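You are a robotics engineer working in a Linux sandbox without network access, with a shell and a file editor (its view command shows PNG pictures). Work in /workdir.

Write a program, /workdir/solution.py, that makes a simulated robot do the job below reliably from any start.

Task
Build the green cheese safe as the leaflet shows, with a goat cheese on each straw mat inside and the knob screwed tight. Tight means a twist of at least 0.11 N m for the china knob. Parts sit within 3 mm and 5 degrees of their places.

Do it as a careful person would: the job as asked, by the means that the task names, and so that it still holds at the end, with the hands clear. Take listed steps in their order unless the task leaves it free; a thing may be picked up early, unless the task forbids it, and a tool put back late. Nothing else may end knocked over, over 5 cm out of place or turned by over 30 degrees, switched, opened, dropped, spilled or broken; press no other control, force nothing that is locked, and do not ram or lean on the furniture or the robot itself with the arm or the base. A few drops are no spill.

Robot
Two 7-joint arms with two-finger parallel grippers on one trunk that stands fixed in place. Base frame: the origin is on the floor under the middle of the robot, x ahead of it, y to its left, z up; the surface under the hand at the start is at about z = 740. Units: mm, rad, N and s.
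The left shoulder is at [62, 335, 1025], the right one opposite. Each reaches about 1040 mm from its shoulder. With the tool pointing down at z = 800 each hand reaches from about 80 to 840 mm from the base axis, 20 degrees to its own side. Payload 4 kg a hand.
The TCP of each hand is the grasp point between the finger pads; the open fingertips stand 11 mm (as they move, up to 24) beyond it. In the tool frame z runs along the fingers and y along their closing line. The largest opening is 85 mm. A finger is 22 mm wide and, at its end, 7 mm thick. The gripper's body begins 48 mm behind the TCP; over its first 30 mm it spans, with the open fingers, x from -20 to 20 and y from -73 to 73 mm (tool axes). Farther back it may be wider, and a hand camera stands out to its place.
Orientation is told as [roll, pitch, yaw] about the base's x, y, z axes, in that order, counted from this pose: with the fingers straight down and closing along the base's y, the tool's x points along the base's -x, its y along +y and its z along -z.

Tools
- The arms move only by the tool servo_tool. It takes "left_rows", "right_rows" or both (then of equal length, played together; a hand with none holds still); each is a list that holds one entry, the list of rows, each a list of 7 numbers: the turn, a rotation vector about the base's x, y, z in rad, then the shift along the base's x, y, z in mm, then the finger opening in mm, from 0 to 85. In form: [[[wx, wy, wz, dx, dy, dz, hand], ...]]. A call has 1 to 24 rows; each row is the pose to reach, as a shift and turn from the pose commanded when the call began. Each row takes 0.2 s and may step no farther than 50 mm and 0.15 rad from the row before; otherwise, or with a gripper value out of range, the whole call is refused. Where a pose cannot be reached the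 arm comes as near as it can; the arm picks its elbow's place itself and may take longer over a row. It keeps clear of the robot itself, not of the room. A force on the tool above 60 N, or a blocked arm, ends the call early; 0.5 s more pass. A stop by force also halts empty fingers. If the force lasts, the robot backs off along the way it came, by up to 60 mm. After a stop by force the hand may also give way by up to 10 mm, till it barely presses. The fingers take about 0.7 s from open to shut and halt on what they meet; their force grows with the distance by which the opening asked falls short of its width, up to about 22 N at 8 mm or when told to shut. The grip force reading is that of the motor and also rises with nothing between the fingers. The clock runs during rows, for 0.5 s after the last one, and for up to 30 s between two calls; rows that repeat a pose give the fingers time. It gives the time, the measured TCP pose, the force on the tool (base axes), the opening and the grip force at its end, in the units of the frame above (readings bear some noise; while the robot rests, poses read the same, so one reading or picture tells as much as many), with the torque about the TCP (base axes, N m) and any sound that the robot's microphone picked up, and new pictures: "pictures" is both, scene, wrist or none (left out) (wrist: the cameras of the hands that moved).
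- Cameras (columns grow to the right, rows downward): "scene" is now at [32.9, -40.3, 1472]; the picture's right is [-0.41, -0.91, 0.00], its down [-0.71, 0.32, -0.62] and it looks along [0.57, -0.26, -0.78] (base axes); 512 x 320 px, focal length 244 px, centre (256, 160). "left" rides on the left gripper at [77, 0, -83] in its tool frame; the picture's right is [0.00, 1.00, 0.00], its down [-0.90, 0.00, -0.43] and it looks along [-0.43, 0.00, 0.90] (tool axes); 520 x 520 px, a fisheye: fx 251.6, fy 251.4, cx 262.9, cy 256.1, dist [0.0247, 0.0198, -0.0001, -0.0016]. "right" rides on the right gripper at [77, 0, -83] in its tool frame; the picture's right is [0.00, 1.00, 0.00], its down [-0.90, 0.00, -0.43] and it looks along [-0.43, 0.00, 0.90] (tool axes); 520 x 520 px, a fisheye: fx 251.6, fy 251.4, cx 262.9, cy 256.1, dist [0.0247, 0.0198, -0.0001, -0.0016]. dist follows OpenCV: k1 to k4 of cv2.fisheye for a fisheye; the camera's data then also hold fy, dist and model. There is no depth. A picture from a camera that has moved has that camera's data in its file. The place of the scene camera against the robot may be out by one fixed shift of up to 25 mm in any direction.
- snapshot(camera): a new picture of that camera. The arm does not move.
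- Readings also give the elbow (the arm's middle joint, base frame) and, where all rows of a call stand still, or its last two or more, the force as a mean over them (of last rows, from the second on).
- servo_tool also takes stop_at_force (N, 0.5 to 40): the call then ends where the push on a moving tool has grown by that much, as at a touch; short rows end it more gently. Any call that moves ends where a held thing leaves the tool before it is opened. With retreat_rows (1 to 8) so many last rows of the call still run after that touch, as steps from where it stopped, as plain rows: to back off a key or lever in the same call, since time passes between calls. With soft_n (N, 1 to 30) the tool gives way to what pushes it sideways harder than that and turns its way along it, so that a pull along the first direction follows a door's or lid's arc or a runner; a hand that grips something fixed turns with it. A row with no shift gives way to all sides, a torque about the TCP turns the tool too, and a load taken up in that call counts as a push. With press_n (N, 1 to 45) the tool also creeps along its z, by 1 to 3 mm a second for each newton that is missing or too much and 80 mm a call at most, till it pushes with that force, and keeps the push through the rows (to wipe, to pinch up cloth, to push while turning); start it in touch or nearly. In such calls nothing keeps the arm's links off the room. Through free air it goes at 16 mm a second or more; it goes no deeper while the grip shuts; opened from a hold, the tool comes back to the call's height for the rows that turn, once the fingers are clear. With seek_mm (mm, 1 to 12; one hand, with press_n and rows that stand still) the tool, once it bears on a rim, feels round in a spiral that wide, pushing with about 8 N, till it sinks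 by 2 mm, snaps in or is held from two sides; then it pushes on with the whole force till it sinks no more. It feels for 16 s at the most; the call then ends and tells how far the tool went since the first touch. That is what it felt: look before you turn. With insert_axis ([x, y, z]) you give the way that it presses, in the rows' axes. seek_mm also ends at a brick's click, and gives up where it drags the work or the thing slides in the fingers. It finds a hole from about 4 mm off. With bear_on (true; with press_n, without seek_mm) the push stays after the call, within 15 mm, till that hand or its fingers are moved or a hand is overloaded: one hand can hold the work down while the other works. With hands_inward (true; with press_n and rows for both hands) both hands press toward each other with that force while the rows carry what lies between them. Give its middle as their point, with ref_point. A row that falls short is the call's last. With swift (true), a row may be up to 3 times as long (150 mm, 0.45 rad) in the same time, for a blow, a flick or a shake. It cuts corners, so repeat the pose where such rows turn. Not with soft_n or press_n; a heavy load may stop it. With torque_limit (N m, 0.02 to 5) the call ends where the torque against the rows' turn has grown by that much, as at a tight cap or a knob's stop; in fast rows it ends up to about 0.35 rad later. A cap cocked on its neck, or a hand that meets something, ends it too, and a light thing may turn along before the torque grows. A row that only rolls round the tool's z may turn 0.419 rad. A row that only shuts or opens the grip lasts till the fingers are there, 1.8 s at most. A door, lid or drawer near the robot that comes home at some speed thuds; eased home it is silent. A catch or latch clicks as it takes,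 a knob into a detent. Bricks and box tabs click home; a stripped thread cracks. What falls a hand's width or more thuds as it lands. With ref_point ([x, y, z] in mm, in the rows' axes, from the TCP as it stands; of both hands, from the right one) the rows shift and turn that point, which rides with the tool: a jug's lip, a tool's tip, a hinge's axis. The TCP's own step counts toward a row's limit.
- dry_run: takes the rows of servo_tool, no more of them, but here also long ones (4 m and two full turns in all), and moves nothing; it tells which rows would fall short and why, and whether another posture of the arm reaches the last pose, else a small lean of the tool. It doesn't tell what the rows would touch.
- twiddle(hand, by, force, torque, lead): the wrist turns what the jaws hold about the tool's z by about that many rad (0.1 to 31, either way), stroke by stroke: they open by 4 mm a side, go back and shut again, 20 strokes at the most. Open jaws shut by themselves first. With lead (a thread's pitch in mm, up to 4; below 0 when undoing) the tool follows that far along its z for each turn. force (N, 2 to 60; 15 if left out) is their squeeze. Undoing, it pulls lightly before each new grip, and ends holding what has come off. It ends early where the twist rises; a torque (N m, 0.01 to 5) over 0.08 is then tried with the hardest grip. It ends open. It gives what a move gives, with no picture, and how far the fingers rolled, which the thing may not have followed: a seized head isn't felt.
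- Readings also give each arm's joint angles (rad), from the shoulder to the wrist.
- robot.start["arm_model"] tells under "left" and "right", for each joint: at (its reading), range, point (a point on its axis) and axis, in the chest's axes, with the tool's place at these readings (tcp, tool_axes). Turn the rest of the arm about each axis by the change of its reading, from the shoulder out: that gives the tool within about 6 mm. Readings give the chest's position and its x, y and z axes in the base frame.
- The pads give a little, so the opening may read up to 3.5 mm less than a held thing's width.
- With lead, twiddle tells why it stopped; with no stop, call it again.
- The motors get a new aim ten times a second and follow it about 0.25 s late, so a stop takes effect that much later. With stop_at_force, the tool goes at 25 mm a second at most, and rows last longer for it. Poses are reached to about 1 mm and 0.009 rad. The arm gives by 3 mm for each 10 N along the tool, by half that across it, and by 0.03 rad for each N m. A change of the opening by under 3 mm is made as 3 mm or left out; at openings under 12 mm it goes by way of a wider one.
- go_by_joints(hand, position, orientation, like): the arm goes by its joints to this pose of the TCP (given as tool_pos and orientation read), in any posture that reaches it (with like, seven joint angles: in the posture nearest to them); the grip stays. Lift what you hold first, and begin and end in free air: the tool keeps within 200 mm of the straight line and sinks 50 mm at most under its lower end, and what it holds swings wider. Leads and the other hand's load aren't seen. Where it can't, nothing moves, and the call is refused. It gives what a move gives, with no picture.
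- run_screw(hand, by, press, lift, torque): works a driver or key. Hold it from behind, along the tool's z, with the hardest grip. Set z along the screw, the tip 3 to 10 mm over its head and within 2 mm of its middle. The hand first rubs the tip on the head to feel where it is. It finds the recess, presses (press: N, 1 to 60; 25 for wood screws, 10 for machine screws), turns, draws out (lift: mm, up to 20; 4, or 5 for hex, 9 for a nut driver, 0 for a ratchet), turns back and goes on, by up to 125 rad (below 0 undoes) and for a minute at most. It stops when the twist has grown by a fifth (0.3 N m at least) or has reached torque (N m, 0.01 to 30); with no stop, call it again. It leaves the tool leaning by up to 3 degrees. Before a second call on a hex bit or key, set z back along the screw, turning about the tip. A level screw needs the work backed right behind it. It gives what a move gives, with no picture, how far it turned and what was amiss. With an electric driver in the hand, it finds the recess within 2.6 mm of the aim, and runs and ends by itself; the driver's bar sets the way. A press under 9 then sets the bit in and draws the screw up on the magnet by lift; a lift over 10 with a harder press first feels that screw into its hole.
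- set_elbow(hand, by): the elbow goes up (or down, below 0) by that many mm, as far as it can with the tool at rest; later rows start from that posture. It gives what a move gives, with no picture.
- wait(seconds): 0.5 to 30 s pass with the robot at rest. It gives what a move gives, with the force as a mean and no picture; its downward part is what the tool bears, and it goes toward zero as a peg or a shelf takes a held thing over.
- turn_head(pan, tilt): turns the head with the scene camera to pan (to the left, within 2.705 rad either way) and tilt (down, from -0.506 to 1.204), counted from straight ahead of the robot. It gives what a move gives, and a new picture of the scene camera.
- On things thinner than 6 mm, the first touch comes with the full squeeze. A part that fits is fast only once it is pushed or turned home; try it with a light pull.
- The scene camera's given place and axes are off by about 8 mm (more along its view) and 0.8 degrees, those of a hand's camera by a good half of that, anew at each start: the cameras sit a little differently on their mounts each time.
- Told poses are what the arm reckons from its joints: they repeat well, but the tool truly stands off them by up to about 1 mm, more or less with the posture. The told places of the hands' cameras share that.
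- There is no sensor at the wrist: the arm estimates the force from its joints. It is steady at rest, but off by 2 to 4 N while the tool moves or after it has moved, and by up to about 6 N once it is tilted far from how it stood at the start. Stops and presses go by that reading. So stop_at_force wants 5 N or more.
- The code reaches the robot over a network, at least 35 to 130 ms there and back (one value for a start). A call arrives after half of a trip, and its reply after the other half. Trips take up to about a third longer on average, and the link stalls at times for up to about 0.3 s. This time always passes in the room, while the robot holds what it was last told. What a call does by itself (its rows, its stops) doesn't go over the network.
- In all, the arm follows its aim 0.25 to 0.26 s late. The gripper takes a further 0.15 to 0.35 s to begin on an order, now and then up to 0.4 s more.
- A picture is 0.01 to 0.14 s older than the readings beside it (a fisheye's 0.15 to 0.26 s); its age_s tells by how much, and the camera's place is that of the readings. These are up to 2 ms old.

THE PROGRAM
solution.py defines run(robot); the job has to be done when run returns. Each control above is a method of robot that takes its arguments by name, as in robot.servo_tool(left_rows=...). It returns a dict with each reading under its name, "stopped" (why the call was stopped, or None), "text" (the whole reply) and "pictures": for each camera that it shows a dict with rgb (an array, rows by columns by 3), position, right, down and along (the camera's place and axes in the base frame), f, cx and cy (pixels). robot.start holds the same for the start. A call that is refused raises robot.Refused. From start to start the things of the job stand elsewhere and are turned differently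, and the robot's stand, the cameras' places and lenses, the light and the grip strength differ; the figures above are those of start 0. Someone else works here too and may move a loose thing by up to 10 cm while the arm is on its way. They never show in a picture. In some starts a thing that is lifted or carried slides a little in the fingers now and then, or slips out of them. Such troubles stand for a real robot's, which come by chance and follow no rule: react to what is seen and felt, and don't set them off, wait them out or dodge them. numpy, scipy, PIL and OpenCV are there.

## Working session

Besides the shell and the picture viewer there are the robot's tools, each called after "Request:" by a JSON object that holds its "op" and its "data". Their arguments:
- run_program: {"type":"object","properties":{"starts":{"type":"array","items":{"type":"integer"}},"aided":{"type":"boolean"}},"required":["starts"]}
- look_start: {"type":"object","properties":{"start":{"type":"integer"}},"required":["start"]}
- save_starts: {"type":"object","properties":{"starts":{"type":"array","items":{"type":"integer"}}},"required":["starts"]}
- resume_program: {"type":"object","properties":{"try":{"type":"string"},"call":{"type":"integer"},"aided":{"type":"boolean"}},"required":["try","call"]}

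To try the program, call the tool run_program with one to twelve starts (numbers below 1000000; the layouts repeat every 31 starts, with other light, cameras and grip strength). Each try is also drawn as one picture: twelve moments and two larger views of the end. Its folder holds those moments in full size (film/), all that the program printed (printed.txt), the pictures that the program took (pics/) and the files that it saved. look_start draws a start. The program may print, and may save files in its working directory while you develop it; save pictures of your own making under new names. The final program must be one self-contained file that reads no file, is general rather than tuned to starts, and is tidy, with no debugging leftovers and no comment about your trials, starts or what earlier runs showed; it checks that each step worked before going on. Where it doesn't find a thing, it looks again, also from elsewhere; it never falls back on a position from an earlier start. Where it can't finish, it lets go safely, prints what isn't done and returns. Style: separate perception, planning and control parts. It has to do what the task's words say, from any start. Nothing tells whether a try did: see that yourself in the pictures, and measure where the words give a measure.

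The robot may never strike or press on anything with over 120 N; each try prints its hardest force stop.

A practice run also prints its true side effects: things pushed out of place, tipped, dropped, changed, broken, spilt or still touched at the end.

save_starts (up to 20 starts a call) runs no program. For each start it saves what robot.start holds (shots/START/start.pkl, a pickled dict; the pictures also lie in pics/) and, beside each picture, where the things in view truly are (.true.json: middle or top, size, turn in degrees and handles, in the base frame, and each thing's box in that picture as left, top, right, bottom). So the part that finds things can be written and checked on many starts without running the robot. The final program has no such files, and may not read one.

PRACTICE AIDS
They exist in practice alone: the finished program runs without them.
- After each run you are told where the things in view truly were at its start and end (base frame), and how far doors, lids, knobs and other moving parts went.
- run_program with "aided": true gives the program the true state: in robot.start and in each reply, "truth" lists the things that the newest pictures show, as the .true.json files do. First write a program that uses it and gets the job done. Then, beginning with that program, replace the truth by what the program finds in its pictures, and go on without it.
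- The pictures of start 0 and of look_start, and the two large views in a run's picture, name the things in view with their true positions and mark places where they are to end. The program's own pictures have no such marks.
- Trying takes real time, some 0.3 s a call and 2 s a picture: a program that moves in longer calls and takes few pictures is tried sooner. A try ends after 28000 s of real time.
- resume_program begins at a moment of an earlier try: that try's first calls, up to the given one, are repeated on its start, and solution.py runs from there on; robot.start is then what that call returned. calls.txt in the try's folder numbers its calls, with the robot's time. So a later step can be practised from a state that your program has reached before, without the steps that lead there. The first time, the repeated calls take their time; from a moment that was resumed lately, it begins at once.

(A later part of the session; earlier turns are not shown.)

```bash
            last = turn
        return [rows]


class Rig:
    """The robot's two hands, moved by poses."""

    def __init__(self, robot):
        self.robot, self.hands = robot, [Hand("left", 1), Hand("right", -1)]
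        self.take(robot.start)

    def take(self, reply):
        self.reply = reply
        for hand in self.hands:
            hand.read(reply)
        return reply

    def view(self, hand):
        """What the hand's camera showed at the end of the last call."""
        return View(self.reply["pictures"][hand.name], hand.pose, hand.opening, hand.mount)

    def can_follow(self, hand, legs):
        poses = [pose for leg in legs for pose in paced(leg, 200, 0.9)][:24]
        try:
            reply = self.robot.dry_run(**{f"{hand.name}_rows": hand.rows(poses)})
        except self.robot.Refused as refusal:
            note("dry refused", refusal)  #DEV
            return True
        note("dry", hand.name, len(poses), reply["text"][:300] if reply.get(f"{hand.name} hand would fall short") else "ok")  #DEV
        return not reply.get(f"{hand.name} hand would fall short")

    def play(self, paths, look=False, **options):
        """Runs each hand through its poses; tells whether they got to the end unstopped."""
        count = max(map(len, paths.values())) + 2 * look
        paths = {hand: path + path[-1:] * (count - len(path)) for hand, path in paths.items()}
        for first in range(0, count, CALL_ROWS):
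            rows = {f"{hand.name}_rows": hand.rows(path[first:first + CALL_ROWS]) for hand, path in paths.items()}
            pictures = {"pictures": "wrist"} if look and first + CALL_ROWS >= count else {}
            reply = self.take(self.robot.servo_tool(**rows, **pictures, **options))
            if "out of reach" in reply["text"]:
                note("short", reply["text"][-400:])  #DEV
                raise Hitch("a pose was out of reach")
            if reply["stopped"]:
                note("stopped", reply["stopped"])  #DEV
                return False
        return True

    def follow(self, paths, look=False):
        if not self.play(paths, look):
            raise Hitch(self.reply["stopped"])

    def straight(self, hand, pose, step=LOADED_STEP, look=False):
        self.follow({hand: paced([hand.pose, pose], step)}, look)

    def feel(self, hand, poses, force):
        """Moves slowly through the poses till the hand meets a force; tells whether it went all the way."""
        path = [pose for leg in zip([hand.pose] + poses, poses) for pose in paced(leg, SLOW_STEP, 0.03)]
        return self.play({hand: path}, stop_at_force=force)

    def fingers(self, hand, *openings):
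        rows = [[0.0] * 6 + [float(opening)] for opening in openings]
        hand.aim = openings[-1]
        self.take(self.robot.servo_tool(**{f"{hand.name}_rows": [rows]}))

    def unwind(self, hand, pose):
        """Brings an arm whose wrist or shoulder stands the other way round into its usual posture."""
        if hand.joints[1] < 0 or hand.joints[6] < 0:
            self.straight(hand, pose, EMPTY_STEP)
            angles = Rotation.from_matrix(pose[:3, :3] @ TOOL_DOWN).as_euler("xyz")
            self.take(self.robot.go_by_joints(hand=hand.name, position=pose[:3, 3].tolist(),
                                              orientation=angles.tolist(), like=USUAL_JOINTS))
            note("unwound", hand.name, hand.joints, self.reply["stopped"])  #DEV


# Stations (x, y, z, yaw, lean) from which the hands' cameras see the table, and at which an idle hand waits.
OVERVIEW = [(500, 330, 1010, 0.15, 0), (580, 300, 985, 0.15, 0.3), (540, 125, 990, 0, 0)]
TURNED_VIEWS = [(520, 200, 960, 1.6, 0), (490, 170, 960, 2.9, 0)]
FURTHER_VIEWS = [(600, 440, 985, 0.3, 0.35), (430, 200, 1010, 0, 0), (600, 130, 985, 0, 0.2)]
WAITING = (420, 440, 1040, 0.4, 0)
CHEESE_SQUEEZE = (1.5, 5.5)
SEATED = 4.0
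KNOB_TORQUE, KNOB_PITCH = 0.16, 1.0


class Worker:
    """The skills: looking, taking, setting in, drawing the floor near, screwing."""

    def __init__(self, robot):
        self.rig, self.room = Rig(robot), Room()
        self.hands = self.rig.hands
        self.planner = Planner(self.room, self.hands, self.rig.can_follow)

    def travel(self, goals, opening=None, look=False):
        """Takes hands over all that is in the way to their poses."""
        paths = {}
        for hand, pose in goals.items():
            legs = self.planner.way(hand, pose, opening or hand.aim)
            if not legs:
                raise Hitch(f"the {hand.name} hand has no free way")
            step = LOADED_STEP if hand.thing else EMPTY_STEP
            paths[hand], hand.aim = [pose for leg in legs for pose in paced(leg, step)], opening or hand.aim
        self.rig.follow(paths, look)

    def stand_by(self, hands):
        goals = {hand: hand.station(*WAITING) for hand in hands if distance(hand.pose, hand.station(*WAITING)) > 30}
        if goals:
            self.travel(goals)

    def tour(self, stations):
        """The views of the empty hands from these stations."""
        self.stand_by([hand for hand in self.hands if hand.thing])
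        hands, views = [hand for hand in self.hands if not hand.thing], []
        for station in stations:
            self.travel({hand: hand.station(*station) for hand in hands}, WIDE_OPEN, look=True)
            views += [self.rig.view(hand) for hand in hands]
        return views

    def survey(self, views=None):
        """Finds all things anew, looking from elsewhere too for those that don't show."""
        views = views or self.tour(OVERVIEW)
        lost = self.room.update(views)
        if lost:
            further = self.tour(FURTHER_VIEWS)
            lost = self.room.update(further + views) and self.room.update(further + self.tour(OVERVIEW))
        note("survey", [thing.name for thing in lost], self.room)  #DEV
        return lost

    def get_ready(self):
        """Measures the cameras' mounts on the roof and the floor, and finds the things."""
        for hand in self.hands:
            self.rig.unwind(hand, hand.station(*WAITING))
        for stations in (OVERVIEW, OVERVIEW[::-1], FURTHER_VIEWS):
            views = self.tour(stations + TURNED_VIEWS)
            plates = self.room.find_plates(views)
            if all([calibrate([view for view in views if view.mount is hand.mount], plates) for hand in self.hands]):
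                break
        self.survey(views)

    def look_at(self, thing, hand):
        """The thing's pose in the hand's latest picture."""
        seen = self.room.sight(thing, self.rig.view(hand))
        if seen is None:
            raise Hitch(f"the {thing.root.name} is not where it was")
        return seen

    def grasp(self, hand, thing, grip):
        """Brings the hand over the thing, looks, goes down round it and shuts."""
        hold = HOLDS[thing.name]
        self.stand_by([other for other in self.hands if other is not hand])
        self.travel({hand: raised(thing.pose @ grip, hold.rise)}, hold.opening, look=True)
        seen = self.look_at(thing.bearer or thing, hand)
        if thing.bearer and not self.room.settle(thing, self.rig.view(hand), seen, (1.5, 1.5, 0.5, 0, 0, 0.01)):
            raise Hitch(f"the {thing.name} is not in the {thing.bearer.name}")
        tool = thing.pose @ grip
        note("grasp", thing.name, thing)  #DEV
        if not self.rig.feel(hand, [raised(tool, hold.rise), tool], 10):
            raise Hitch(f"the fingers met something on their way to the {thing.name}")
        if thing.name == "cheese":
            self.pinch(hand, hold.width)
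        else:
            self.rig.fingers(hand, 0)
        note("gripped", hand.opening, hand.squeeze)  #DEV
        if abs(hand.opening - hold.width) > 3:
            self.rig.fingers(hand, hold.opening)
            raise Hitch(f"the fingers did not shut on the {thing.name}")

    def pinch(self, hand, width):
        """Shuts on something soft just so far that it is held and not dented."""
        aim = width - 1.1
        for _ in range(4):
            self.rig.fingers(hand, width + 4, aim, aim)
            note("pinch", aim, hand.opening, hand.squeeze)  #DEV
            if CHEESE_SQUEEZE[0] <= hand.squeeze <= CHEESE_SQUEEZE[1]:
                return
            aim += 0.5 if hand.squeeze > CHEESE_SQUEEZE[1] else -0.5

    def take(self, move):
        hand, thing = move.hand, move.thing
        self.grasp(hand, thing, move.grip)
        pose = thing.pose
        hand.thing, thing.built = thing, False
        thing.put(pose, hand)
        self.rig.straight(hand, raised(hand.pose, 22), 7)

    def line_up(self, hand, bearer, place):
        """Holds the part over its place, as the hand's camera sees the two; gives the place's pose."""
        thing, hover = hand.thing, HOLDS[hand.thing.name].hover
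        for _ in range(3):
            if not self.room.sight_held(thing, self.rig.view(hand)):
                raise Hitch(f"the {thing.name} does not show in the hand")
            goal = place
            if bearer and thing is self.room.roof:
                goal = bearer.pose @ place
            elif bearer:
                seen = self.look_at(bearer, hand) @ place
                goal = levelled(seen, seen[2, 3])
            note("line up", thing.name, (inverse(goal) @ thing.pose)[:3, 3], turn_between(goal, thing.pose), thing)  #DEV
            if distance(goal, thing.pose) < 4 and np.linalg.norm(turn_between(goal, thing.pose)) < 0.06:
                break
            self.rig.straight(hand, raised(goal, hover) @ inverse(thing.place), 12, look=True)
        return goal

    def lower(self, hand, goal):
        """Feels the part down into its place; gives the height at which it stands over that."""
        thing = hand.thing
        tool = goal @ inverse(thing.place)
        over = raised(tool, HOLDS[thing.name].hover)
        if thing.name == "cheese":
            self.rig.feel(hand, [over, raised(tool, 0.5)], 7)
        elif not self.rig.feel(hand, [over, over, raised(tool, -2)], 8) and thing.name != "knob":
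            if thing.pose[2, 3] - goal[2, 3] > SEATED:
                self.rig.feel(hand, [raised(tool, -2)], 13)
        note("lowered", (inverse(goal) @ thing.pose)[:3, 3], self.rig.reply[hand.name + "_contact_force"])  #DEV
        return thing.pose[2, 3] - goal[2, 3]

    def set_in(self, hand, bearer, place):
        """Carries the held part to its place on the bearer, or on the table, and lowers it into that."""
        thing, hold = hand.thing, HOLDS[hand.thing.name]
        self.stand_by([other for other in self.hands if other is not hand])
        over = raised(bearer.pose @ place if bearer else place, hold.hover) @ inverse(thing.place)
        if bearer and thing is self.room.roof:
            self.travel({hand: shifted(over, 150 * unit(over[:3, 0] * (1, 1, 0)))}, look=True)
            self.look_at(bearer, hand)
            over = raised(bearer.pose @ place, hold.hover) @ inverse(thing.place)
        self.travel({hand: over}, look=True)
        allowed = SEATED + (STUD_TOP - BOSS_TOP if thing is self.room.knob and bearer else 0)
        for _ in range(3):
            goal = self.line_up(hand, bearer, place)
            if self.lower(hand, goal) < allowed:
                return
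            self.rig.straight(hand, raised(goal, hold.hover) @ inverse(thing.place), 12, look=True)
        raise Hitch(f"the {thing.name} does not go in")

    def let_go(self, hand, bearer, place):
        """Opens the hand, backs it off and takes a picture."""
        thing, hold = hand.thing, HOLDS[hand.thing.name]
        self.rig.fingers(hand, hold.opening)
        hand.thing, thing.bearer, thing.place = None, bearer, place
        self.rig.straight(hand, raised(hand.pose, hold.rise), 20, look=True)

    def check(self, hand, thing, place):
        """Marks a part as built if the picture shows it in its place."""
        seen = self.look_at(thing.bearer, hand)
        shows = self.room.settle(thing, self.rig.view(hand), seen, (3, 3, 0.5, 0, 0, 0) if thing.name in ROUND
                                 else (1, 1, 0.5, 0, 0, 0.01))
        thing.built = shows and distance(thing.place, place) < 2.2
        note("check", thing.name, thing.built, distance(thing.place, place), thing)  #DEV
        if not shows:
            raise Hitch(f"the {thing.name} does not show in its place")

    def draw_near(self, post):
        """Slides the floor within reach by a post that stands in it, with the fingers closing along the pull."""
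        shift, hold = self.planner.pull(), HOLDS["post"]
        note("pull", shift, self.planner.shortfall(self.room.floor.pose))  #DEV
        options = []
        for hand in self.hands:
            grips = stances(hand.arm, "post", post.pose, self.planner.relief(post), hold.rise, upright=True)
            for (yaw, _), (cost, _) in grips.items():
                grip = tool_pose(0, 0, hold.height - 10, yaw)
                tool = post.pose @ grip
                if abs(tool[:3, 1] @ shift) > 15 and hand.arm.slack(raised(shifted(tool, shift), hold.rise)) > 0:
                    options.append((cost + distance(hand.pose, tool) / 100, hand, grip))
        if options:
            _, hand, grip = min(options, key=lambda option: option[0])
            self.grasp(hand, post, grip)
            start = hand.pose
            self.rig.feel(hand, [shifted(start, shift + 7 * unit(shift)), shifted(start, shift + 2 * unit(shift))], 14)
            self.rig.fingers(hand, hold.opening)
            self.room.floor.put(shifted(self.room.floor.pose, (hand.pose - start)[:3, 3] * (1, 1, 0)))
            self.rig.straight(hand, raised(hand.pose, hold.rise + 10), 20, look=True)
            self.look_at(post, hand)

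    def screw(self, hand):
        """Turns the knob down on its stud till the twist has risen twice running; tells whether it did."""
        knob, roof, hold = self.room.knob, self.room.roof, HOLDS["knob"]
        hand.thing, knob.bearer, knob.place = None, roof, raised(KNOB_PLACE, 5)
        tight = 0
        for _ in range(9):
            reply = self.rig.take(self.rig.robot.twiddle(hand=hand.name, by=12.5, force=20, lead=KNOB_PITCH,
                                                         torque=KNOB_TORQUE))
            rolled = reply.get("fingers rolled", 0)
            note("twiddle", reply["stopped"], rolled, reply.get("strokes"), hand.pose[:3, 3], tilt_of(hand.pose), hand.opening)  #DEV
            rose = "twist" in (reply["stopped"] or "")
            if rose and tight and rolled < 0.5:
                break
            tight, hand.aim = rose, hold.opening
            self.rig.straight(hand, hand.pose, look=True)
            seen = self.look_at(roof, hand)
            fit = self.room.fit(knob, [self.rig.view(hand)], seen @ knob.place, (0.5, 0.5, 4, 0, 0, 0))
            note("knob", fit.quality, fit.count, (inverse(seen) @ fit.pose)[:3, 3], fit.doubt, knob)  #DEV
            knob.place = flat(0, 0, max(BOSS_TOP, (inverse(seen) @ fit.pose)[2, 3]))
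            self.rig.straight(hand, tool_pose(*(seen @ knob.place)[:3, 3] + hold.height * UP, hand.arm.heading(hand.pose)[0]))
        else:
            tight = False
        hand.aim = hold.opening
        self.rig.straight(hand, raised(hand.pose, hold.rise), 20, look=True)
        return tight


E
cat > src/g_job.py <<'E'
# =====================================================================================
# The job
# =====================================================================================

SPARE_TRIES = 6
FAR_OUT = 30.0


class Unfinished(Exception):
    """A step could not be done."""


class Job:
    """The leaflet's steps, in their order."""

    def __init__(self, robot):
        self.worker = Worker(robot)
        self.room, self.planner, self.hands = self.worker.room, self.worker.planner, self.worker.hands
        self.pulls = 0

    def build(self):
        room = self.room
        self.worker.get_ready()
        self.fill(room.cheeses, room.floor, MAT_PLACES)
        self.fill(room.posts, room.floor, POST_PLACES)
        self.fill(room.panels, room.floor, PANEL_PLACES)
        self.fill([room.roof], room.floor, [ROOF_PLACE])
        self.fill([room.knob], room.roof, [KNOB_PLACE])

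    def fill(self, parts, bearer, places):
        """Sets a part into each of the places; after a hitch it looks round and tries again."""
        hitch = None
        for _ in range(len(parts) + SPARE_TRIES):
            free = [place for place in places
                    if not any(part.built and distance(part.place, place) < 5 for part in parts)]
            if not free:
                return
            try:
                if hitch:
                    self.worker.survey()
                    hitch = None
                self.add([part for part in parts if not part.built and part.known], bearer, free)
            except (Hitch, self.worker.rig.robot.Refused) as trouble:
                hitch = trouble
                print(f"Looking again: {hitch}")
        if not all(part.built for part in parts):
            raise Unfinished(hitch or f"no {parts[0].name} came to lie well")

    def add(self, parts, bearer, free):
        """Brings one part to the farthest free place, or, if the floor is too far out, first draws that near."""
        worker, room = self.worker, self.room
        if not parts or not bearer.known:
            raise Hitch(f"a part for the {bearer.name}, or the {bearer.name} itself, was not found")
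        arm = min(self.hands, key=lambda hand: np.linalg.norm(hand.arm.wrist(parts[0].pose))).arm
        free = sorted(free, key=lambda place: -np.linalg.norm(arm.wrist(bearer.pose @ place)))
        if (parts[0].name in ("post", "panel") and self.pulls < 2 and room.holder.known
                and self.planner.shortfall(room.floor.pose) > FAR_OUT and np.linalg.norm(self.planner.pull()) > 15):
            handles = [post for post in room.posts if post.built]
            if handles and not any(hand.thing for hand in self.hands):
                self.pulls += 1
                return worker.draw_near(min(handles, key=lambda post: np.linalg.norm(arm.wrist(post.pose))))
            free.reverse()
        hand, place = self.fetch(parts, bearer, free[0])
        part = hand.thing
        worker.set_in(hand, bearer, place)
        if part is room.knob:
            part.built = worker.screw(hand)
        else:
            worker.let_go(hand, bearer, place)
            worker.check(hand, part, place)

    def fetch(self, parts, bearer, place):
        """Gets a part into a hand that can set it in; gives that hand, and the place as turned for its grip."""
        worker, planner = self.worker, self.planner
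        upright = parts[0] is self.room.knob
        for hand in self.hands:
            if hand.thing:
                goal = planner.placing(hand, bearer.pose @ place)
                if goal is None:
                    raise Hitch(f"the {hand.thing.name} cannot be set in as it is held")
                return hand, inverse(bearer.pose) @ goal
        move = planner.move(parts, bearer.pose @ place, upright)
        if not move and parts[0].name in ("cheese", "roof", "knob"):
            relay = planner.relay(parts[0], bearer.pose @ place, upright)
            note("relay", relay and relay.place[:3, 3])  #DEV
            if relay:
                worker.take(relay)
                worker.set_in(relay.hand, None, relay.place)
                worker.let_go(relay.hand, None, relay.place)
                worker.look_at(relay.thing, relay.hand)
                move = planner.move(parts, bearer.pose @ place, upright)
        if not move:
            raise Hitch(f"no grip takes a {parts[0].name} to its place")
        note("move", move.thing.name, move.hand.name, move.cost, np.degrees(np.pi - tilt_of(move.grip)), move.place[:3, 3])  #DEV
        place = inverse(bearer.pose) @ move.place
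        worker.take(move)
        return move.hand, place

    def wind_up(self):
        self.worker.stand_by(self.hands)


def run(robot):
    job = Job(robot)
    try:
        job.build()
        print("The cheese safe is built and its knob is tight.")
    except Unfinished as trouble:
        print(f"Not done: {trouble}")
    job.wind_up()
E
cat > dev/devtail.py <<'E'


# ---- development wrapper ----
import pickle as _pk, time as _tm, traceback as _tb
_DEV = {"t": 0.0, "n": 0, "truth": [], "file": None}
_NAMES = {'floor':'cheese safe floor','roof':'cheese safe roof','cheese':'goat cheese','knob':'china knob','post':'grooved post','panel':'gauze panel','holder':'post holder','rack':'panel holder','leaflet':'cheese safe leaflet'}
_MID = {'floor':14,'roof':28.5,'cheese':16,'knob':17,'post':50,'panel':49.5,'holder':10,'rack':12,'leaflet':132}
def _fmt(a):
    if isinstance(a, Room): return ' '.join(_fmt(t) for t in a.things if not t.bearer)
    if isinstance(a, Thing):
        if not a.known: return f'<{a.name} ?>'
        c = carry(a.pose, (96 * (a.name == 'leaflet'), 0, _MID[a.name])); s = '<%s %.0f,%.0f,%.0f' % (a.name, *c)
        T = [t for t in _DEV['truth'] if t['name'] == _NAMES[a.name]]
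        if T:
            u = min(T, key=lambda u: np.linalg.norm(c - u['centre'])); per = {'post':360,'floor':180,'panel':180}.get(a.name, 90)
            s += ' err %.1f,%.1f,%.1f' % tuple(c - u['centre']) + ('' if a.name in ROUND else ' y%.0f' % wrap(np.degrees(yaw_of(a.pose)) - u['yaw'], per)) + ' t%d' % u['tilt']
        return s + '>'
    if isinstance(a, (float, np.floating)): return '%.3f' % a if abs(a) < .1 else '%.2f' % a if abs(a) < 10 else '%.1f' % a
    if isinstance(a, (np.ndarray, list, tuple)): return '[' + ' '.join(_fmt(x) for x in a) + ']'
    return str(a)
def note(*a):
    line = '%d %.0fs ' % (_DEV['n'], _DEV['t']) + ' '.join(_fmt(x) for x in a)
    if _DEV['file']: _DEV['file'].write(line + '\n'); _DEV['file'].flush()
    elif _DEV.get('echo'): print(line)
class _Recorder:
    def __init__(s, robot):
        s._r = robot; s.start = robot.start; s.Refused = robot.Refused; s._f = open('log.pk', 'wb'); s._keep('start', {}, robot.start)
    def _keep(s, name, args, reply):
        _pk.dump((name, args, reply), s._f); s._f.flush()
    def __getattr__(s, name):
        def call(**args):
            _DEV['n'] += 1
            try: reply = getattr(s._r, name)(**args)
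            except s.Refused as e:
                s._keep(name, args, str(e)); note('REFUSED', name, e); raise
            s._keep(name, args, dict(reply)); _DEV['t'] = reply.get('time_s', _DEV['t'])
            if reply.get('truth'): _DEV['truth'] = reply['truth']
            if 'sound' in reply.get('text', '') or 'heard' in reply.get('text', ''): note('SOUND', [l for l in reply['text'].split('\n') if 'sound' in l or 'heard' in l])
            return reply
        return call
_run = run
_print = print
def print(*a):
    _print(*a)
    if _DEV['file']: note('PRINT', *a)
def run(robot):
    _DEV['file'] = open('notes.txt', 'w')
    try: _run(_Recorder(robot))
    except Exception:
        note('CRASH', _tb.format_exc()); raise
    finally: _print('time', _DEV['t'], 'calls', _DEV['n'], 'cpu', round(_tm.process_time()))
E
cat > build.py <<'E'
import glob,sys,re
s=''.join(open(f).read().rstrip('\n')+'\n\n\n' for f in sorted(glob.glob('/workdir/src/*.py'))).rstrip('\n')+'\n'
if 'dev' in sys.argv: s+=open('/workdir/dev/devtail.py').read()
else: s=''.join(l for l in s.splitlines(True) if not l.rstrip().endswith('#DEV'))
compile(s,'solution.py','exec'); open('/workdir/solution.py','w').write(s); print(len(s.splitlines()),'lines')
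E
mv build.py dev/build.py; python3 dev/build.py dev
cat > dev/plansim.py <<'E'
from pv import *
import pv,time
def room_of(s):
    G=things(s); R=Room()
    R.floor.put(tp(G['cheese safe floor'][0])); R.roof.put(tp(G['cheese safe roof'][0])); R.knob.put(tp(G['china knob'][0]))
    for c,t in zip(R.cheeses,G['goat cheese']): c.put(tp(t))
    for th,n in((R.holder,'grooved post'),(R.rack,'gauze panel')):
        P=np.array(sorted([t['centre'][:2] for t in G[n]],key=lambda p:p[1])); d=P[-1]-P[0]; th.put(flat(*P.mean(0),740,np.arctan2(d[1],d[0])-QUARTER))
    for p in R.posts[2:]: p.place=p.place@turned(-QUARTER)
    L=G['cheese safe leaflet']; F=R.floor.pose
    R.leaflet.put(flat(L[0]['centre'][0]-96,L[0]['centre'][1],740) if L else flat(max(F[0,3]+150,max([c.pose[0,3]+35 for c in R.cheeses+[R.knob] if c.pose[1,3]<F[1,3]+240],default=0),R.holder.pose[0,3]+45),F[1,3],740))
    R.front=min(c[:,0].min() for _,c in R.around().solids); return R
class FakeRig:
    def __init__(s,robot): s.hands=[Hand('left',1),Hand('right',-1)]; s.robot=s; s.Refused=KeyError; s.rows=0
    def can_follow(s,h,l): return True
    def follow(s,paths,look=False):
        s.rows+=max(map(len,paths.values()))
        for h,p in paths.items(): h.place=p[-1]
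class FakeWorker(Worker):
    def get_ready(s):
        for h in s.hands: h.place=h.station(*TURNED_VIEWS[-1])
    def survey(s): pass
    def grasp(s,hand,thing,grip):
        hold=HOLDS[thing.name]; s.stand_by([o for o in s.hands if o is not hand]); s.travel({hand:raised(thing.pose@grip,hold.rise)},hold.opening); hand.place=thing.pose@grip; hand.aim=hold.width
    def look_at(s,*a): pass
    def line_up(s,hand,bearer,place): return bearer.pose@place if bearer else place
    def lower(s,hand,goal): hand.place=goal@inverse(hand.thing.place); return 0
    def check(s,h,t,p): t.built=True
    def screw(s,h): s.let_go(h,s.room.roof,KNOB_PLACE); return True
FakeRig.straight=lambda s,h,p,*a,**k:setattr(h,'place',p)
FakeRig.feel=lambda s,h,p,*a,**k:setattr(h,'place',p[-1])
FakeRig.fingers=lambda s,h,*o:setattr(h,'aim',o[-1])
pv.Rig=FakeRig; pv.Worker=FakeWorker
for s in map(int,sys.argv[1:]) if sys.argv[1:] else range(31):
    R=room_of(s); pv.Room=lambda:R; out=[]; t0=time.time()
    def nt(k,*a):
        if k=='move': out.append('%s%s%.0f/%.0f'%(a[0][:2],a[1][0].upper(),a[3],a[2]))
        if k=='pull': out.append('PULL%.0f(%.0f)'%(np.linalg.norm(a[0]),a[1]))
        if k=='relay': out.append('RELAY%s'%(None if a[0] is None else a[0][:2].round()))
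    pv.note=nt; pv.print=lambda m:out.append('!'+m[14:60]+'!'); pv.SPARE_TRIES=2
    j=pv.Job(None)
    try: j.build(); j.wind_up()
    except Exception as e: out.append('FAIL '+repr(e))
    print(s,'%.0fs'%(time.time()-t0),'rows',j.worker.rig.rows,' '.join(out),flush=True)
E
cd dev; export OMP_NUM_THREADS=1 OPENBLAS_NUM_THREADS=1; (timeout 550 python3 plansim.py $(seq 0 2 30) > /tmp/p0.txt 2>&1 &  timeout 550 python3 plansim.py $(seq 1 2 30) > /tmp/p1.txt 2>&1; wait); sort -n /tmp/p0.txt /tmp/p1.txt
```

```text
1562 lines
0 2s rows 408 chR0/1 chL0/0 poR0/3 poR0/2 poR0/1 poR0/1 paR0/2 paR0/1 paR0/3 paR0/2 roR0/1 knR0/0
1 3s rows 445 chL0/1 chL0/2 poR7/6 poR0/2 poR0/0 poR0/0 paL0/2 paR0/0 paR0/0 paR0/2 roL0/0 knL0/0
2 2s rows 530 chL12/7 chL24/13 poR0/2 PULL35(33) poR0/3 poR7/7 poR7/9 paR0/4 paR0/1 paR0/1 paR0/2 roR5/4 RELAY[594.  38.] knR0/6
3 2s rows 415 chL0/1 chR0/0 poR0/3 poR0/2 poR0/0 poR0/0 paR0/2 paL0/0 paL0/0 paL0/2 roL0/1 knL0/0
4 2s rows 447 chL0/1 chL0/1 poR0/4 poR0/2 poR0/2 poR0/0 paR0/1 paL0/2 paL0/2 paR0/1 roL0/0 knL0/0
5 3s rows 435 chL0/1 chL12/9 poR0/1 PULL75(55) poR0/3 poR0/2 poR0/0 paL0/2 paR0/1 paR0/1 paR0/2 roL0/0 knL0/0
6 2s rows 502 chL12/7 chL12/8 poR0/5 poR0/2 poR0/1 poR0/1 paR0/4 paR0/1 paR0/1 paR0/3 roR0/1 RELAY[611.  60.] knR0/6
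7 2s rows 404 chL0/1 chL24/14 poR0/4 poR0/2 poR0/0 poR0/0 paR0/3 paR0/2 paR0/2 paR0/2 roL0/0 knL0/3
8 4s rows 420 chL0/1 chL12/12 poR7/6 poR0/2 poR0/0 poR0/0 paR5/5 paR0/1 paR0/1 paR0/2 roL0/1 knL0/0
9 2s rows 406 chL0/1 chL0/0 poR0/2 poR0/2 poR0/1 poR0/1 paR0/2 paR0/1 paR0/1 paR0/2 roL0/0 knL0/2
10 2s rows 435 chL0/1 chL0/0 poR0/1 PULL125(83) poR0/4 poR0/2 poR0/2 paR0/0 paR0/2 paR0/3 paR0/1 roL0/0 knL0/0
11 2s rows 394 chL0/1 chL0/2 poR0/2 poR0/3 poR0/1 poR0/1 paR0/2 paR0/1 paR0/1 paR0/1 roL0/0 knL0/0
12 2s rows 468 chL0/2 chL0/2 poR0/3 poR0/2 poR0/1 poR0/1 paR0/1 paR0/2 paR0/3 paR0/1 roR0/1 RELAY[640.  24.] knR0/6
13 2s rows 388 chL0/1 chL0/1 poR0/3 poR0/2 poR0/0 poR0/1 paR0/1 paR0/1 paR0/1 paR0/2 roL0/0 knL0/0
14 2s rows 535 chR0/2 chL0/2 poR0/2 PULL105(110) PULL60(42) poR0/5 poR7/9 poR7/6 paR0/1 paR0/2 paR0/3 paR0/3 roL0/0 RELAY[593.  97.] knR0/6
15 2s rows 478 chL12/8 chL12/7 poR0/4 poR0/3 poR0/1 poR0/1 paR0/2 paR0/1 paR0/1 paR0/3 roR0/1 RELAY[627.  11.] knR0/1
16 2s rows 388 chL0/1 chL0/1 poR7/7 poR0/2 poR0/0 poR0/0 paR0/3 paR0/2 paR0/0 paR0/2 roL0/0 knL0/0
17 2s rows 398 chL12/7 chL12/6 poR0/2 PULL65(54) poR0/4 poR0/3 poR7/4 paR0/2 paR0/1 paR0/0 paR0/2 roL0/0 knL0/0
18 2s rows 406 chL0/1 chL0/0 poR0/3 poR0/2 poR0/0 poR0/1 paR0/2 paR0/1 paR0/1 paR0/2 roL0/0 knL0/0
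19 2s rows 395 chL0/1 chL0/0 poR0/3 poR0/2 poR0/0 poR0/1 paR0/2 paR0/1 paR0/0 paR0/2 roL0/0 knL0/0
20 2s rows 394 chL24/13 chL24/13 poR0/1 PULL120(98) poR0/3 poR0/2 poR0/1 paR0/2 paR0/1 paR0/0 paR0/2 roL0/0 knL0/1
21 2s rows 408 chL0/1 chR0/0 poR0/3 poR0/2 poR0/0 poR0/0 paR0/2 paL0/1 paR0/1 paR0/2 roL0/0 knL0/0
22 2s rows 469 chL0/2 chL0/2 poR7/6 poR0/2 poR0/0 poR0/0 paR0/4 paR0/1 paR0/3 paR0/2 roR0/1 RELAY[612.  95.] knR0/1
23 2s rows 412 chL0/1 chL12/6 poR0/3 poR0/2 poR0/0 poR0/0 paR0/2 paR0/1 paR0/1 paR0/2 roL0/0 knL0/0
24 2s rows 387 chL0/1 chL12/6 poR0/3 poR0/2 poR0/0 poR0/1 paR0/1 paR0/1 paR0/1 paR0/1 roL0/0 knL0/0
25 2s rows 430 chL0/1 chR0/0 poR0/1 PULL55(41) poR0/3 poR0/2 poR0/0 paR0/2 paL0/0 paR0/0 paR0/2 roL0/0 knR0/3
26 2s rows 438 chL12/7 chR12/7 poR7/6 poR0/2 poR0/1 poR0/1 paR0/5 paR0/2 paR0/2 paR0/2 roR0/1 RELAY[498. -89.] knR0/5
27 2s rows 509 chR0/1 chL35/19 poR0/1 PULL110(79) poR0/3 poR0/2 poR0/1 paR0/2 paR0/1 paR0/0 paR0/2 roL0/0 RELAY[543. 152.] knR0/3
28 2s rows 447 chL0/1 chL24/17 poR0/1 PULL55(42) poR0/3 poR0/2 poR0/2 paR0/2 paR0/1 paR0/0 paR0/2 roL0/0 knL0/0
29 2s rows 447 chL0/1 chL12/7 poR0/3 poR0/2 poR0/2 poR7/6 paR0/2 paR0/1 paR0/0 paR0/3 roL0/0 RELAY[573.  72.] knR0/6
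30 2s rows 433 chL0/1 chL0/2 poR0/1 PULL85(66) poR0/3 poR0/2 poR0/0 paL0/2 paR0/1 paR0/1 paR0/2 roL0/0 knL0/0
```

Request:
{"op": "run_program", "data": {"starts": [62,63,64,67,70,76,82,89], "aided": true}}

```text
start 62: the program ran to its end; ended at 225 s after 109 calls; force stops 0; side effects: cs cheese0 is still touched; picture: runs/010_start62/film.png
truly, at the start (base frame, mm): cheese safe floor middle [566.0, -163.0, 754.0], turned -82.0 degrees; grooved post middle [629.0, -356.0, 810.0], turned -93.0 degrees; gauze panel middle [461.0, -346.0, 794.0], turned 1.0 degrees; grooved post middle [626.0, -414.0, 810.0], turned -93.0 degrees; gauze panel middle [461.0, -387.0, 794.0], turned 1.0 degrees; grooved post middle [623.0, -472.0, 810.0], turned -3.0 degrees; gauze panel middle [462.0, -429.0, 794.0], turned 1.0 degrees; grooved post middle [620.0, -530.0, 810.0], turned -3.0 degrees; gauze panel middle [463.0, -471.0, 794.0], turned 1.0 degrees; goat cheese middle [608.0, -4.0, 756.0], turned -23.0 degrees; goat cheese middle [638.0, 198.0, 756.0], turned 38.0 degrees; cheese safe roof middle [470.0, 65.0, 768.0], turned -90.0 degrees; china knob middle [470.0, 227.0, 757.0], turned -16.0 degrees; panel holder middle [462.0, -408.0, 752.0], turned -89.0 degrees; post holder middle [624.0, -443.0, 750.0], turned -93.0 degrees; cheese safe leaflet middle [784.0, -150.0, 873.0], turned -90.0 degrees
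truly, at the end (base frame, mm): cheese safe floor middle [566.0, -163.0, 754.0], turned -82.0 degrees; grooved post middle [629.0, -356.0, 810.0], turned -93.0 degrees; gauze panel middle [461.0, -346.0, 794.0], turned 1.0 degrees; grooved post middle [626.0, -414.0, 810.0], turned -93.0 degrees; gauze panel middle [461.0, -387.0, 794.0], turned 1.0 degrees; grooved post middle [623.0, -472.0, 810.0], turned -3.0 degrees; gauze panel middle [462.0, -429.0, 794.0], turned 1.0 degrees; grooved post middle [620.0, -530.0, 810.0], turned -3.0 degrees; gauze panel middle [463.0, -471.0, 794.0], turned 1.0 degrees; goat cheese middle [418.0, 440.0, 1028.0], turned 1.0 degrees; goat cheese middle [592.0, -181.0, 784.0], turned 61.0 degrees; cheese safe roof middle [470.0, 65.0, 768.0], turned -90.0 degrees; china knob middle [470.0, 227.0, 757.0], turned -16.0 degrees; panel holder middle [462.0, -408.0, 752.0], turned -89.0 degrees; post holder middle [624.0, -443.0, 750.0], turned -93.0 degrees; hive roof middle [448.0, -785.0, 768.0], turned -90.0 degrees
Looking again: the cheese is not where it was
Looking again: the cheese does not show in the hand
Looking again: the cheese does not show in the hand
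Looking again: the cheese does not show in the hand
Looking again: the cheese does not show in the hand
Looking again: the cheese does not show in the hand
Looking again: the cheese does not show in the hand
Not done: the cheese does not show in the hand
time 225.1 calls 109 cpu 15

start 63: the program ran to its end; ended at 151 s after 64 calls; force stops 0; side effects: none; picture: runs/010_start63/film.png
truly, at the start (base frame, mm): cheese safe floor middle [527.0, 54.0, 754.0], turned 177.0 degrees; grooved post middle [635.0, -172.0, 810.0], turned -87.0 degrees; gauze panel middle [492.0, -141.0, 794.0], turned -1.0 degrees; grooved post middle [638.0, -230.0, 810.0], turned -87.0 degrees; gauze panel middle [491.0, -183.0, 794.0], turned -1.0 degrees; grooved post middle [641.0, -288.0, 810.0], turned 3.0 degrees; gauze panel middle [490.0, -225.0, 794.0], turned -1.0 degrees; grooved post middle [644.0, -346.0, 810.0], turned 3.0 degrees; gauze panel middle [489.0, -267.0, 794.0], turned -1.0 degrees; goat cheese middle [777.0, 342.0, 756.0], turned -175.0 degrees; goat cheese middle [595.0, 413.0, 756.0], turned 14.0 degrees; cheese safe roof middle [585.0, 264.0, 768.0], turned -92.0 degrees; china knob middle [703.0, 417.0, 757.0], turned -69.0 degrees; panel holder middle [490.0, -204.0, 752.0], turned -91.0 degrees; post holder middle [640.0, -259.0, 750.0], turned -87.0 degrees; cheese safe leaflet middle [811.0, 31.0, 873.0], turned -88.0 degrees
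truly, at the end (base frame, mm): cheese safe floor middle [527.0, 54.0, 754.0], turned 177.0 degrees; grooved post middle [635.0, -172.0, 810.0], turned -87.0 degrees; gauze panel middle [492.0, -141.0, 794.0], turned -1.0 degrees; grooved post middle [638.0, -230.0, 810.0], turned -87.0 degrees; gauze panel middle [491.0, -183.0, 794.0], turned -1.0 degrees; grooved post middle [641.0, -288.0, 810.0], turned 3.0 degrees; gauze panel middle [490.0, -225.0, 794.0], turned -1.0 degrees; grooved post middle [644.0, -346.0, 810.0], turned 3.0 degrees; gauze panel middle [489.0, -267.0, 794.0], turned -1.0 degrees; goat cheese middle [777.0, 342.0, 756.0], turned -175.0 degrees; goat cheese middle [550.0, 75.0, 784.0], turned 5.0 degrees; cheese safe roof middle [585.0, 264.0, 768.0], turned -92.0 degrees; china knob middle [703.0, 417.0, 757.0], turned -69.0 degrees; hive roof middle [498.0, -585.0, 768.0], turned -90.0 degrees; panel holder middle [490.0, -204.0, 752.0], turned -91.0 degrees; post holder middle [640.0, -259.0, 750.0], turned -87.0 degrees
Looking again: the cheese is not where it was
Looking again: the cheese does not show in its place
Looking again: the cheese is not in the floor
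Looking again: the cheese is not in the floor
Looking again: the cheese is not in the floor
Looking again: the cheese is not in the floor
Looking again: the cheese is not in the floor
Looking again: the cheese is not in the floor
Not done: the cheese is not in the floor
time 151.0 calls 64 cpu 19

start 64: the program ran to its end; ended at 207 s after 74 calls; force stops 0; side effects: cs cheese0 is still touched; picture: runs/010_start64/film.png
truly, at the start (base frame, mm): cheese safe floor middle [647.0, -93.0, 754.0], turned -73.0 degrees; grooved post middle [743.0, -316.0, 810.0], turned -79.0 degrees; gauze panel middle [610.0, -280.0, 794.0], turned -10.0 degrees; grooved post middle [753.0, -373.0, 810.0], turned -79.0 degrees; gauze panel middle [603.0, -322.0, 794.0], turned -10.0 degrees; grooved post middle [764.0, -430.0, 810.0], turned 11.0 degrees; gauze panel middle [596.0, -363.0, 794.0], turned -10.0 degrees; grooved post middle [775.0, -487.0, 810.0], turned 11.0 degrees; gauze panel middle [589.0, -405.0, 794.0], turned -10.0 degrees; goat cheese middle [875.0, 239.0, 756.0], turned 125.0 degrees; goat cheese middle [766.0, 165.0, 756.0], turned 55.0 degrees; cheese safe roof middle [605.0, 141.0, 768.0], turned 88.0 degrees; china knob middle [743.0, 289.0, 757.0], turned -105.0 degrees; panel holder middle [600.0, -342.0, 752.0], turned -100.0 degrees; post holder middle [759.0, -402.0, 750.0], turned -79.0 degrees
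truly, at the end (base frame, mm): cheese safe floor middle [647.0, -93.0, 754.0], turned -73.0 degrees; grooved post middle [743.0, -316.0, 810.0], turned -79.0 degrees; gauze panel middle [610.0, -280.0, 794.0], turned -10.0 degrees; grooved post middle [753.0, -373.0, 810.0], turned -79.0 degrees; gauze panel middle [603.0, -322.0, 794.0], turned -10.0 degrees; grooved post middle [764.0, -430.0, 810.0], turned 11.0 degrees; gauze panel middle [596.0, -363.0, 794.0], turned -10.0 degrees; grooved post middle [775.0, -487.0, 810.0], turned 11.0 degrees; gauze panel middle [589.0, -405.0, 794.0], turned -10.0 degrees; goat cheese middle [412.0, 438.0, 1032.0], turned 145.0 degrees; goat cheese middle [674.0, -108.0, 784.0], turned 58.0 degrees; cheese safe roof middle [605.0, 141.0, 768.0], turned 88.0 degrees; china knob middle [743.0, 289.0, 757.0], turned -105.0 degrees; panel holder middle [600.0, -342.0, 752.0], turned -100.0 degrees; hive roof middle [598.0, -735.0, 768.0], turned -90.0 degrees; post holder middle [759.0, -402.0, 750.0], turned -79.0 degrees
Looking again: the cheese does not show in the hand
Looking again: the cheese does not show in the hand
Looking again: the cheese does not show in the hand
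Looking again: the cheese does not show in the hand
Looking again: the cheese does not show in the hand
Looking again: the cheese does not show in the hand
Looking again: the cheese does not show in the hand
Not done: the cheese does not show in the hand
time 206.6 calls 74 cpu 12

start 67: the program ran to its end; ended at 470 s after 181 calls; force stops 0; side effects: cs panel0 is still touched; picture: runs/010_start67/film.png
truly, at the start (base frame, mm): cheese safe floor middle [588.0, 47.0, 754.0], turned -92.0 degrees; grooved post middle [671.0, -95.0, 810.0], turned -95.0 degrees; gauze panel middle [498.0, -138.0, 794.0], turned 13.0 degrees; grooved post middle [666.0, -153.0, 810.0], turned -95.0 degrees; gauze panel middle [507.0, -179.0, 794.0], turned 13.0 degrees; grooved post middle [661.0, -211.0, 810.0], turned -5.0 degrees; gauze panel middle [517.0, -220.0, 794.0], turned 13.0 degrees; grooved post middle [656.0, -269.0, 810.0], turned -5.0 degrees; gauze panel middle [527.0, -261.0, 794.0], turned 13.0 degrees; goat cheese middle [653.0, 317.0, 756.0], turned 109.0 degrees; goat cheese middle [834.0, 282.0, 756.0], turned 29.0 degrees; cheese safe roof middle [506.0, 285.0, 768.0], turned -83.0 degrees; china knob middle [674.0, 218.0, 757.0], turned 124.0 degrees; panel holder middle [512.0, -199.0, 752.0], turned -77.0 degrees; post holder middle [663.0, -182.0, 750.0], turned -95.0 degrees; cheese safe leaflet middle [828.0, -5.0, 873.0], turned -93.0 degrees
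truly, at the end (base frame, mm): cheese safe floor middle [509.0, 46.0, 754.0], turned -95.0 degrees; grooved post middle [448.0, 120.0, 818.0], turned -95.0 degrees; gauze panel middle [419.0, -440.0, 995.0], turned -23.0 degrees; grooved post middle [583.0, 108.0, 818.0], turned 175.0 degrees; gauze panel middle [507.0, -179.0, 794.0], turned 13.0 degrees; grooved post middle [571.0, -27.0, 818.0], turned 85.0 degrees; gauze panel middle [517.0, -220.0, 794.0], turned 13.0 degrees; grooved post middle [435.0, -15.0, 818.0], turned -3.0 degrees; gauze panel middle [527.0, -261.0, 794.0], turned 13.0 degrees; goat cheese middle [530.0, 22.0, 784.0], turned 89.0 degrees; goat cheese middle [491.0, 70.0, 784.0], turned -141.0 degrees; cheese safe roof middle [506.0, 285.0, 768.0], turned -83.0 degrees; china knob middle [674.0, 218.0, 757.0], turned 124.0 degrees; hive roof middle [498.0, -585.0, 768.0], turned -90.0 degrees; panel holder middle [512.0, -199.0, 752.0], turned -77.0 degrees; crown board middle [660.0, -585.0, 750.0], turned -90.0 degrees
Looking again: the cheese does not show in the hand
Looking again: the cheese does not show in the hand
Looking again: the post does not show in the hand
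Looking again: the panel does not show in the hand
Looking again: the panel does not show in the hand
Looking again: the panel does not show in the hand
Looking again: the panel does not show in the hand
Looking again: the panel does not show in the hand
Looking again: the panel does not show in the hand
Looking again: the panel does not show in the hand
Looking again: the panel does not show in the hand
Looking again: the panel does not show in the hand
Looking again: the panel does not show in the hand
Not done: the panel does not show in the hand
time 470.4 calls 181 cpu 23

start 70: the program ran to its end; ended at 270 s after 117 calls; force stops 0; side effects: cs post0 is still touched; picture: runs/010_start70/film.png
truly, at the start (base frame, mm): cheese safe floor middle [588.0, -17.0, 754.0], turned -86.0 degrees; grooved post middle [655.0, -173.0, 810.0], turned -83.0 degrees; gauze panel middle [524.0, -198.0, 794.0], turned -10.0 degrees; grooved post middle [662.0, -231.0, 810.0], turned -83.0 degrees; gauze panel middle [517.0, -239.0, 794.0], turned -10.0 degrees; grooved post middle [669.0, -288.0, 810.0], turned 7.0 degrees; gauze panel middle [509.0, -280.0, 794.0], turned -10.0 degrees; grooved post middle [676.0, -346.0, 810.0], turned 7.0 degrees; gauze panel middle [502.0, -322.0, 794.0], turned -10.0 degrees; goat cheese middle [690.0, 157.0, 756.0], turned -164.0 degrees; goat cheese middle [783.0, 262.0, 756.0], turned -1.0 degrees; cheese safe roof middle [535.0, 222.0, 768.0], turned 75.0 degrees; china knob middle [713.0, 305.0, 757.0], turned -161.0 degrees; panel holder middle [513.0, -260.0, 752.0], turned -100.0 degrees; post holder middle [666.0, -260.0, 750.0], turned -83.0 degrees; hive roof middle [498.0, -635.0, 768.0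], turned -90.0 degrees
truly, at the end (base frame, mm): cheese safe floor middle [588.0, -17.0, 754.0], turned -86.0 degrees; grooved post middle [419.0, -441.0, 1006.0], turned -113.0 degrees; gauze panel middle [524.0, -198.0, 794.0], turned -10.0 degrees; grooved post middle [651.0, 55.0, 818.0], turned -177.0 degrees; gauze panel middle [517.0, -239.0, 794.0], turned -10.0 degrees; grooved post middle [669.0, -288.0, 810.0], turned 7.0 degrees; gauze panel middle [509.0, -280.0, 794.0], turned -10.0 degrees; grooved post middle [660.0, -81.0, 818.0], turned 93.0 degrees; gauze panel middle [502.0, -322.0, 794.0], turned -10.0 degrees; goat cheese middle [611.0, -38.0, 784.0], turned -160.0 degrees; goat cheese middle [564.0, 4.0, 784.0], turned -118.0 degrees; cheese safe roof middle [535.0, 222.0, 768.0], turned 75.0 degrees; china knob middle [713.0, 305.0, 757.0], turned -161.0 degrees; hive roof middle [498.0, -635.0, 768.0], turned -90.0 degrees; panel holder middle [513.0, -260.0, 752.0], turned -100.0 degrees; post holder middle [666.0, -260.0, 750.0], turned -83.0 degrees
Looking again: no grip takes a post to its place
Looking again: the post does not show in the hand
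Looking again: the post does not show in the hand
Looking again: the post does not show in the hand
Looking again: the post does not show in the hand
Looking again: the post does not show in the hand
Looking again: the post does not show in the hand
Looking again: the post does not show in the hand
Not done: the post does not show in the hand
time 269.8 calls 117 cpu 16

start 76: the program ran to its end; ended at 218 s after 76 calls; force stops 0; side effects: cs cheese1 is still touched; picture: runs/010_start76/film.png
truly, at the start (base frame, mm): cheese safe floor middle [699.0, -30.0, 754.0], turned -111.0 degrees; grooved post middle [742.0, -207.0, 810.0], turned -77.0 degrees; gauze panel middle [613.0, -209.0, 794.0], turned -4.0 degrees; grooved post middle [754.0, -264.0, 810.0], turned -77.0 degrees; gauze panel middle [611.0, -251.0, 794.0], turned -4.0 degrees; grooved post middle [767.0, -320.0, 810.0], turned 13.0 degrees; gauze panel middle [608.0, -293.0, 794.0], turned -4.0 degrees; grooved post middle [780.0, -377.0, 810.0], turned 13.0 degrees; gauze panel middle [605.0, -335.0, 794.0], turned -4.0 degrees; goat cheese middle [535.0, 65.0, 756.0], turned -119.0 degrees; goat cheese middle [747.0, 242.0, 756.0], turned -46.0 degrees; cheese safe roof middle [582.0, 219.0, 768.0], turned -176.0 degrees; china knob middle [853.0, 303.0, 757.0], turned 99.0 degrees; panel holder middle [609.0, -272.0, 752.0], turned -94.0 degrees; post holder middle [761.0, -292.0, 750.0], turned -77.0 degrees
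truly, at the end (base frame, mm): cheese safe floor middle [699.0, -30.0, 754.0], turned -111.0 degrees; grooved post middle [742.0, -207.0, 810.0], turned -77.0 degrees; gauze panel middle [613.0, -209.0, 794.0], turned -4.0 degrees; grooved post middle [754.0, -264.0, 810.0], turned -77.0 degrees; gauze panel middle [611.0, -251.0, 794.0], turned -4.0 degrees; grooved post middle [767.0, -320.0, 810.0], turned 13.0 degrees; gauze panel middle [608.0, -293.0, 794.0], turned -4.0 degrees; grooved post middle [780.0, -377.0, 810.0], turned 13.0 degrees; gauze panel middle [605.0, -335.0, 794.0], turned -4.0 degrees; goat cheese middle [712.0, -58.0, 784.0], turned -124.0 degrees; goat cheese middle [420.0, 439.0, 1029.0], turned -8.0 degrees; cheese safe roof middle [582.0, 219.0, 768.0], turned -176.0 degrees; china knob middle [853.0, 303.0, 757.0], turned 99.0 degrees; panel holder middle [609.0, -272.0, 752.0], turned -94.0 degrees; hive roof middle [598.0, -685.0, 768.0], turned -90.0 degrees
Looking again: the cheese does not show in its place
Looking again: the cheese does not show in the hand
Looking again: the cheese does not show in the hand
Looking again: the cheese does not show in the hand
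Looking again: the cheese does not show in the hand
Looking again: the cheese does not show in the hand
Looking again: the cheese does not show in the hand
Looking again: the cheese does not show in the hand
Not done: the cheese does not show in the hand
time 217.9 calls 76 cpu 14

start 82: the program ran to its end; ended at 446 s after 167 calls; force stops 0; side effects: cs panel0 is still touched; picture: runs/010_start82/film.png
truly, at the start (base frame, mm): cheese safe floor middle [710.0, -74.0, 754.0], turned -94.0 degrees; grooved post middle [739.0, -223.0, 810.0], turned -93.0 degrees; gauze panel middle [613.0, -246.0, 794.0], turned -7.0 degrees; grooved post middle [736.0, -281.0, 810.0], turned -93.0 degrees; gauze panel middle [608.0, -288.0, 794.0], turned -7.0 degrees; grooved post middle [733.0, -339.0, 810.0], turned -3.0 degrees; gauze panel middle [603.0, -329.0, 794.0], turned -7.0 degrees; grooved post middle [729.0, -397.0, 810.0], turned -3.0 degrees; gauze panel middle [598.0, -371.0, 794.0], turned -7.0 degrees; goat cheese middle [784.0, 95.0, 756.0], turned -94.0 degrees; goat cheese middle [859.0, 293.0, 756.0], turned -56.0 degrees; cheese safe roof middle [605.0, 153.0, 768.0], turned -79.0 degrees; china knob middle [616.0, 318.0, 757.0], turned 57.0 degrees; panel holder middle [606.0, -309.0, 752.0], turned -97.0 degrees; post holder middle [734.0, -310.0, 750.0], turned -93.0 degrees
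truly, at the end (base frame, mm): cheese safe floor middle [588.0, -68.0, 754.0], turned -97.0 degrees; grooved post middle [528.0, 7.0, 818.0], turned -97.0 degrees; gauze panel middle [419.0, -440.0, 995.0], turned -23.0 degrees; grooved post middle [664.0, -9.0, 818.0], turned 173.0 degrees; gauze panel middle [608.0, -288.0, 794.0], turned -7.0 degrees; grooved post middle [648.0, -144.0, 818.0], turned 83.0 degrees; gauze panel middle [603.0, -329.0, 794.0], turned -7.0 degrees; grooved post middle [513.0, -128.0, 818.0], turned -5.0 degrees; gauze panel middle [598.0, -371.0, 794.0], turned -7.0 degrees; goat cheese middle [609.0, -94.0, 784.0], turned -101.0 degrees; goat cheese middle [571.0, -46.0, 784.0], turned -64.0 degrees; cheese safe roof middle [605.0, 153.0, 768.0], turned -79.0 degrees; china knob middle [616.0, 318.0, 757.0], turned 57.0 degrees; panel holder middle [606.0, -309.0, 752.0], turned -97.0 degrees; hive roof middle [598.0, -685.0, 768.0], turned -90.0 degrees; post holder middle [734.0, -310.0, 750.0], turned -93.0 degrees
Looking again: the panel does not show in the hand
Looking again: the panel does not show in the hand
Looking again: the panel does not show in the hand
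Looking again: the panel does not show in the hand
Looking again: the panel does not show in the hand
Looking again: the panel does not show in the hand
Looking again: the panel does not show in the hand
Looking again: the panel does not show in the hand
Looking again: the panel does not show in the hand
Looking again: the panel does not show in the hand
Not done: the panel does not show in the hand
time 446.3 calls 167 cpu 25

start 89: the program ran to its end; ended at 177 s after 69 calls; force stops 0; side effects: none; picture: runs/010_start89/film.png
truly, at the start (base frame, mm): cheese safe floor middle [652.0, -7.0, 754.0], turned -97.0 degrees; grooved post middle [739.0, -202.0, 810.0], turned -103.0 degrees; gauze panel middle [566.0, -194.0, 794.0], turned -8.0 degrees; grooved post middle [727.0, -259.0, 810.0], turned -103.0 degrees; gauze panel middle [560.0, -236.0, 794.0], turned -8.0 degrees; grooved post middle [714.0, -315.0, 810.0], turned -13.0 degrees; gauze panel middle [554.0, -277.0, 794.0], turned -8.0 degrees; grooved post middle [701.0, -372.0, 810.0], turned -13.0 degrees; gauze panel middle [549.0, -319.0, 794.0], turned -8.0 degrees; goat cheese middle [488.0, 30.0, 756.0], turned 158.0 degrees; goat cheese middle [917.0, 275.0, 756.0], turned -123.0 degrees; cheese safe roof middle [655.0, 198.0, 768.0], turned 91.0 degrees; china knob middle [839.0, 318.0, 757.0], turned -47.0 degrees; panel holder middle [557.0, -257.0, 752.0], turned -98.0 degrees; post holder middle [720.0, -287.0, 750.0], turned -103.0 degrees
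truly, at the end (base frame, mm): cheese safe floor middle [652.0, -7.0, 754.0], turned -97.0 degrees; grooved post middle [739.0, -202.0, 810.0], turned -103.0 degrees; gauze panel middle [566.0, -194.0, 794.0], turned -8.0 degrees; grooved post middle [727.0, -259.0, 810.0], turned -103.0 degrees; gauze panel middle [560.0, -236.0, 794.0], turned -8.0 degrees; grooved post middle [714.0, -315.0, 810.0], turned -13.0 degrees; gauze panel middle [554.0, -277.0, 794.0], turned -8.0 degrees; grooved post middle [701.0, -372.0, 810.0], turned -13.0 degrees; gauze panel middle [549.0, -319.0, 794.0], turned -8.0 degrees; goat cheese middle [671.0, -31.0, 784.0], turned 151.0 degrees; goat cheese middle [917.0, 275.0, 756.0], turned -123.0 degrees; cheese safe roof middle [655.0, 198.0, 768.0], turned 91.0 degrees; china knob middle [839.0, 318.0, 757.0], turned -47.0 degrees; hive roof middle [548.0, -635.0, 768.0], turned -90.0 degrees; panel holder middle [557.0, -257.0, 752.0], turned -98.0 degrees; post holder middle [720.0, -287.0, 750.0], turned -103.0 degrees
Looking again: the cheese does not show in its place
Looking again: the cheese is not in the floor
Looking again: the cheese is not in the floor
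Looking again: the cheese does not show in its place
Looking again: the cheese is not in the floor
Looking again: the cheese is not in the floor
Looking again: the cheese is not in the floor
Looking again: the cheese is not in the floor
Not done: the cheese is not in the floor
time 176.6 calls 69 cpu 21
```

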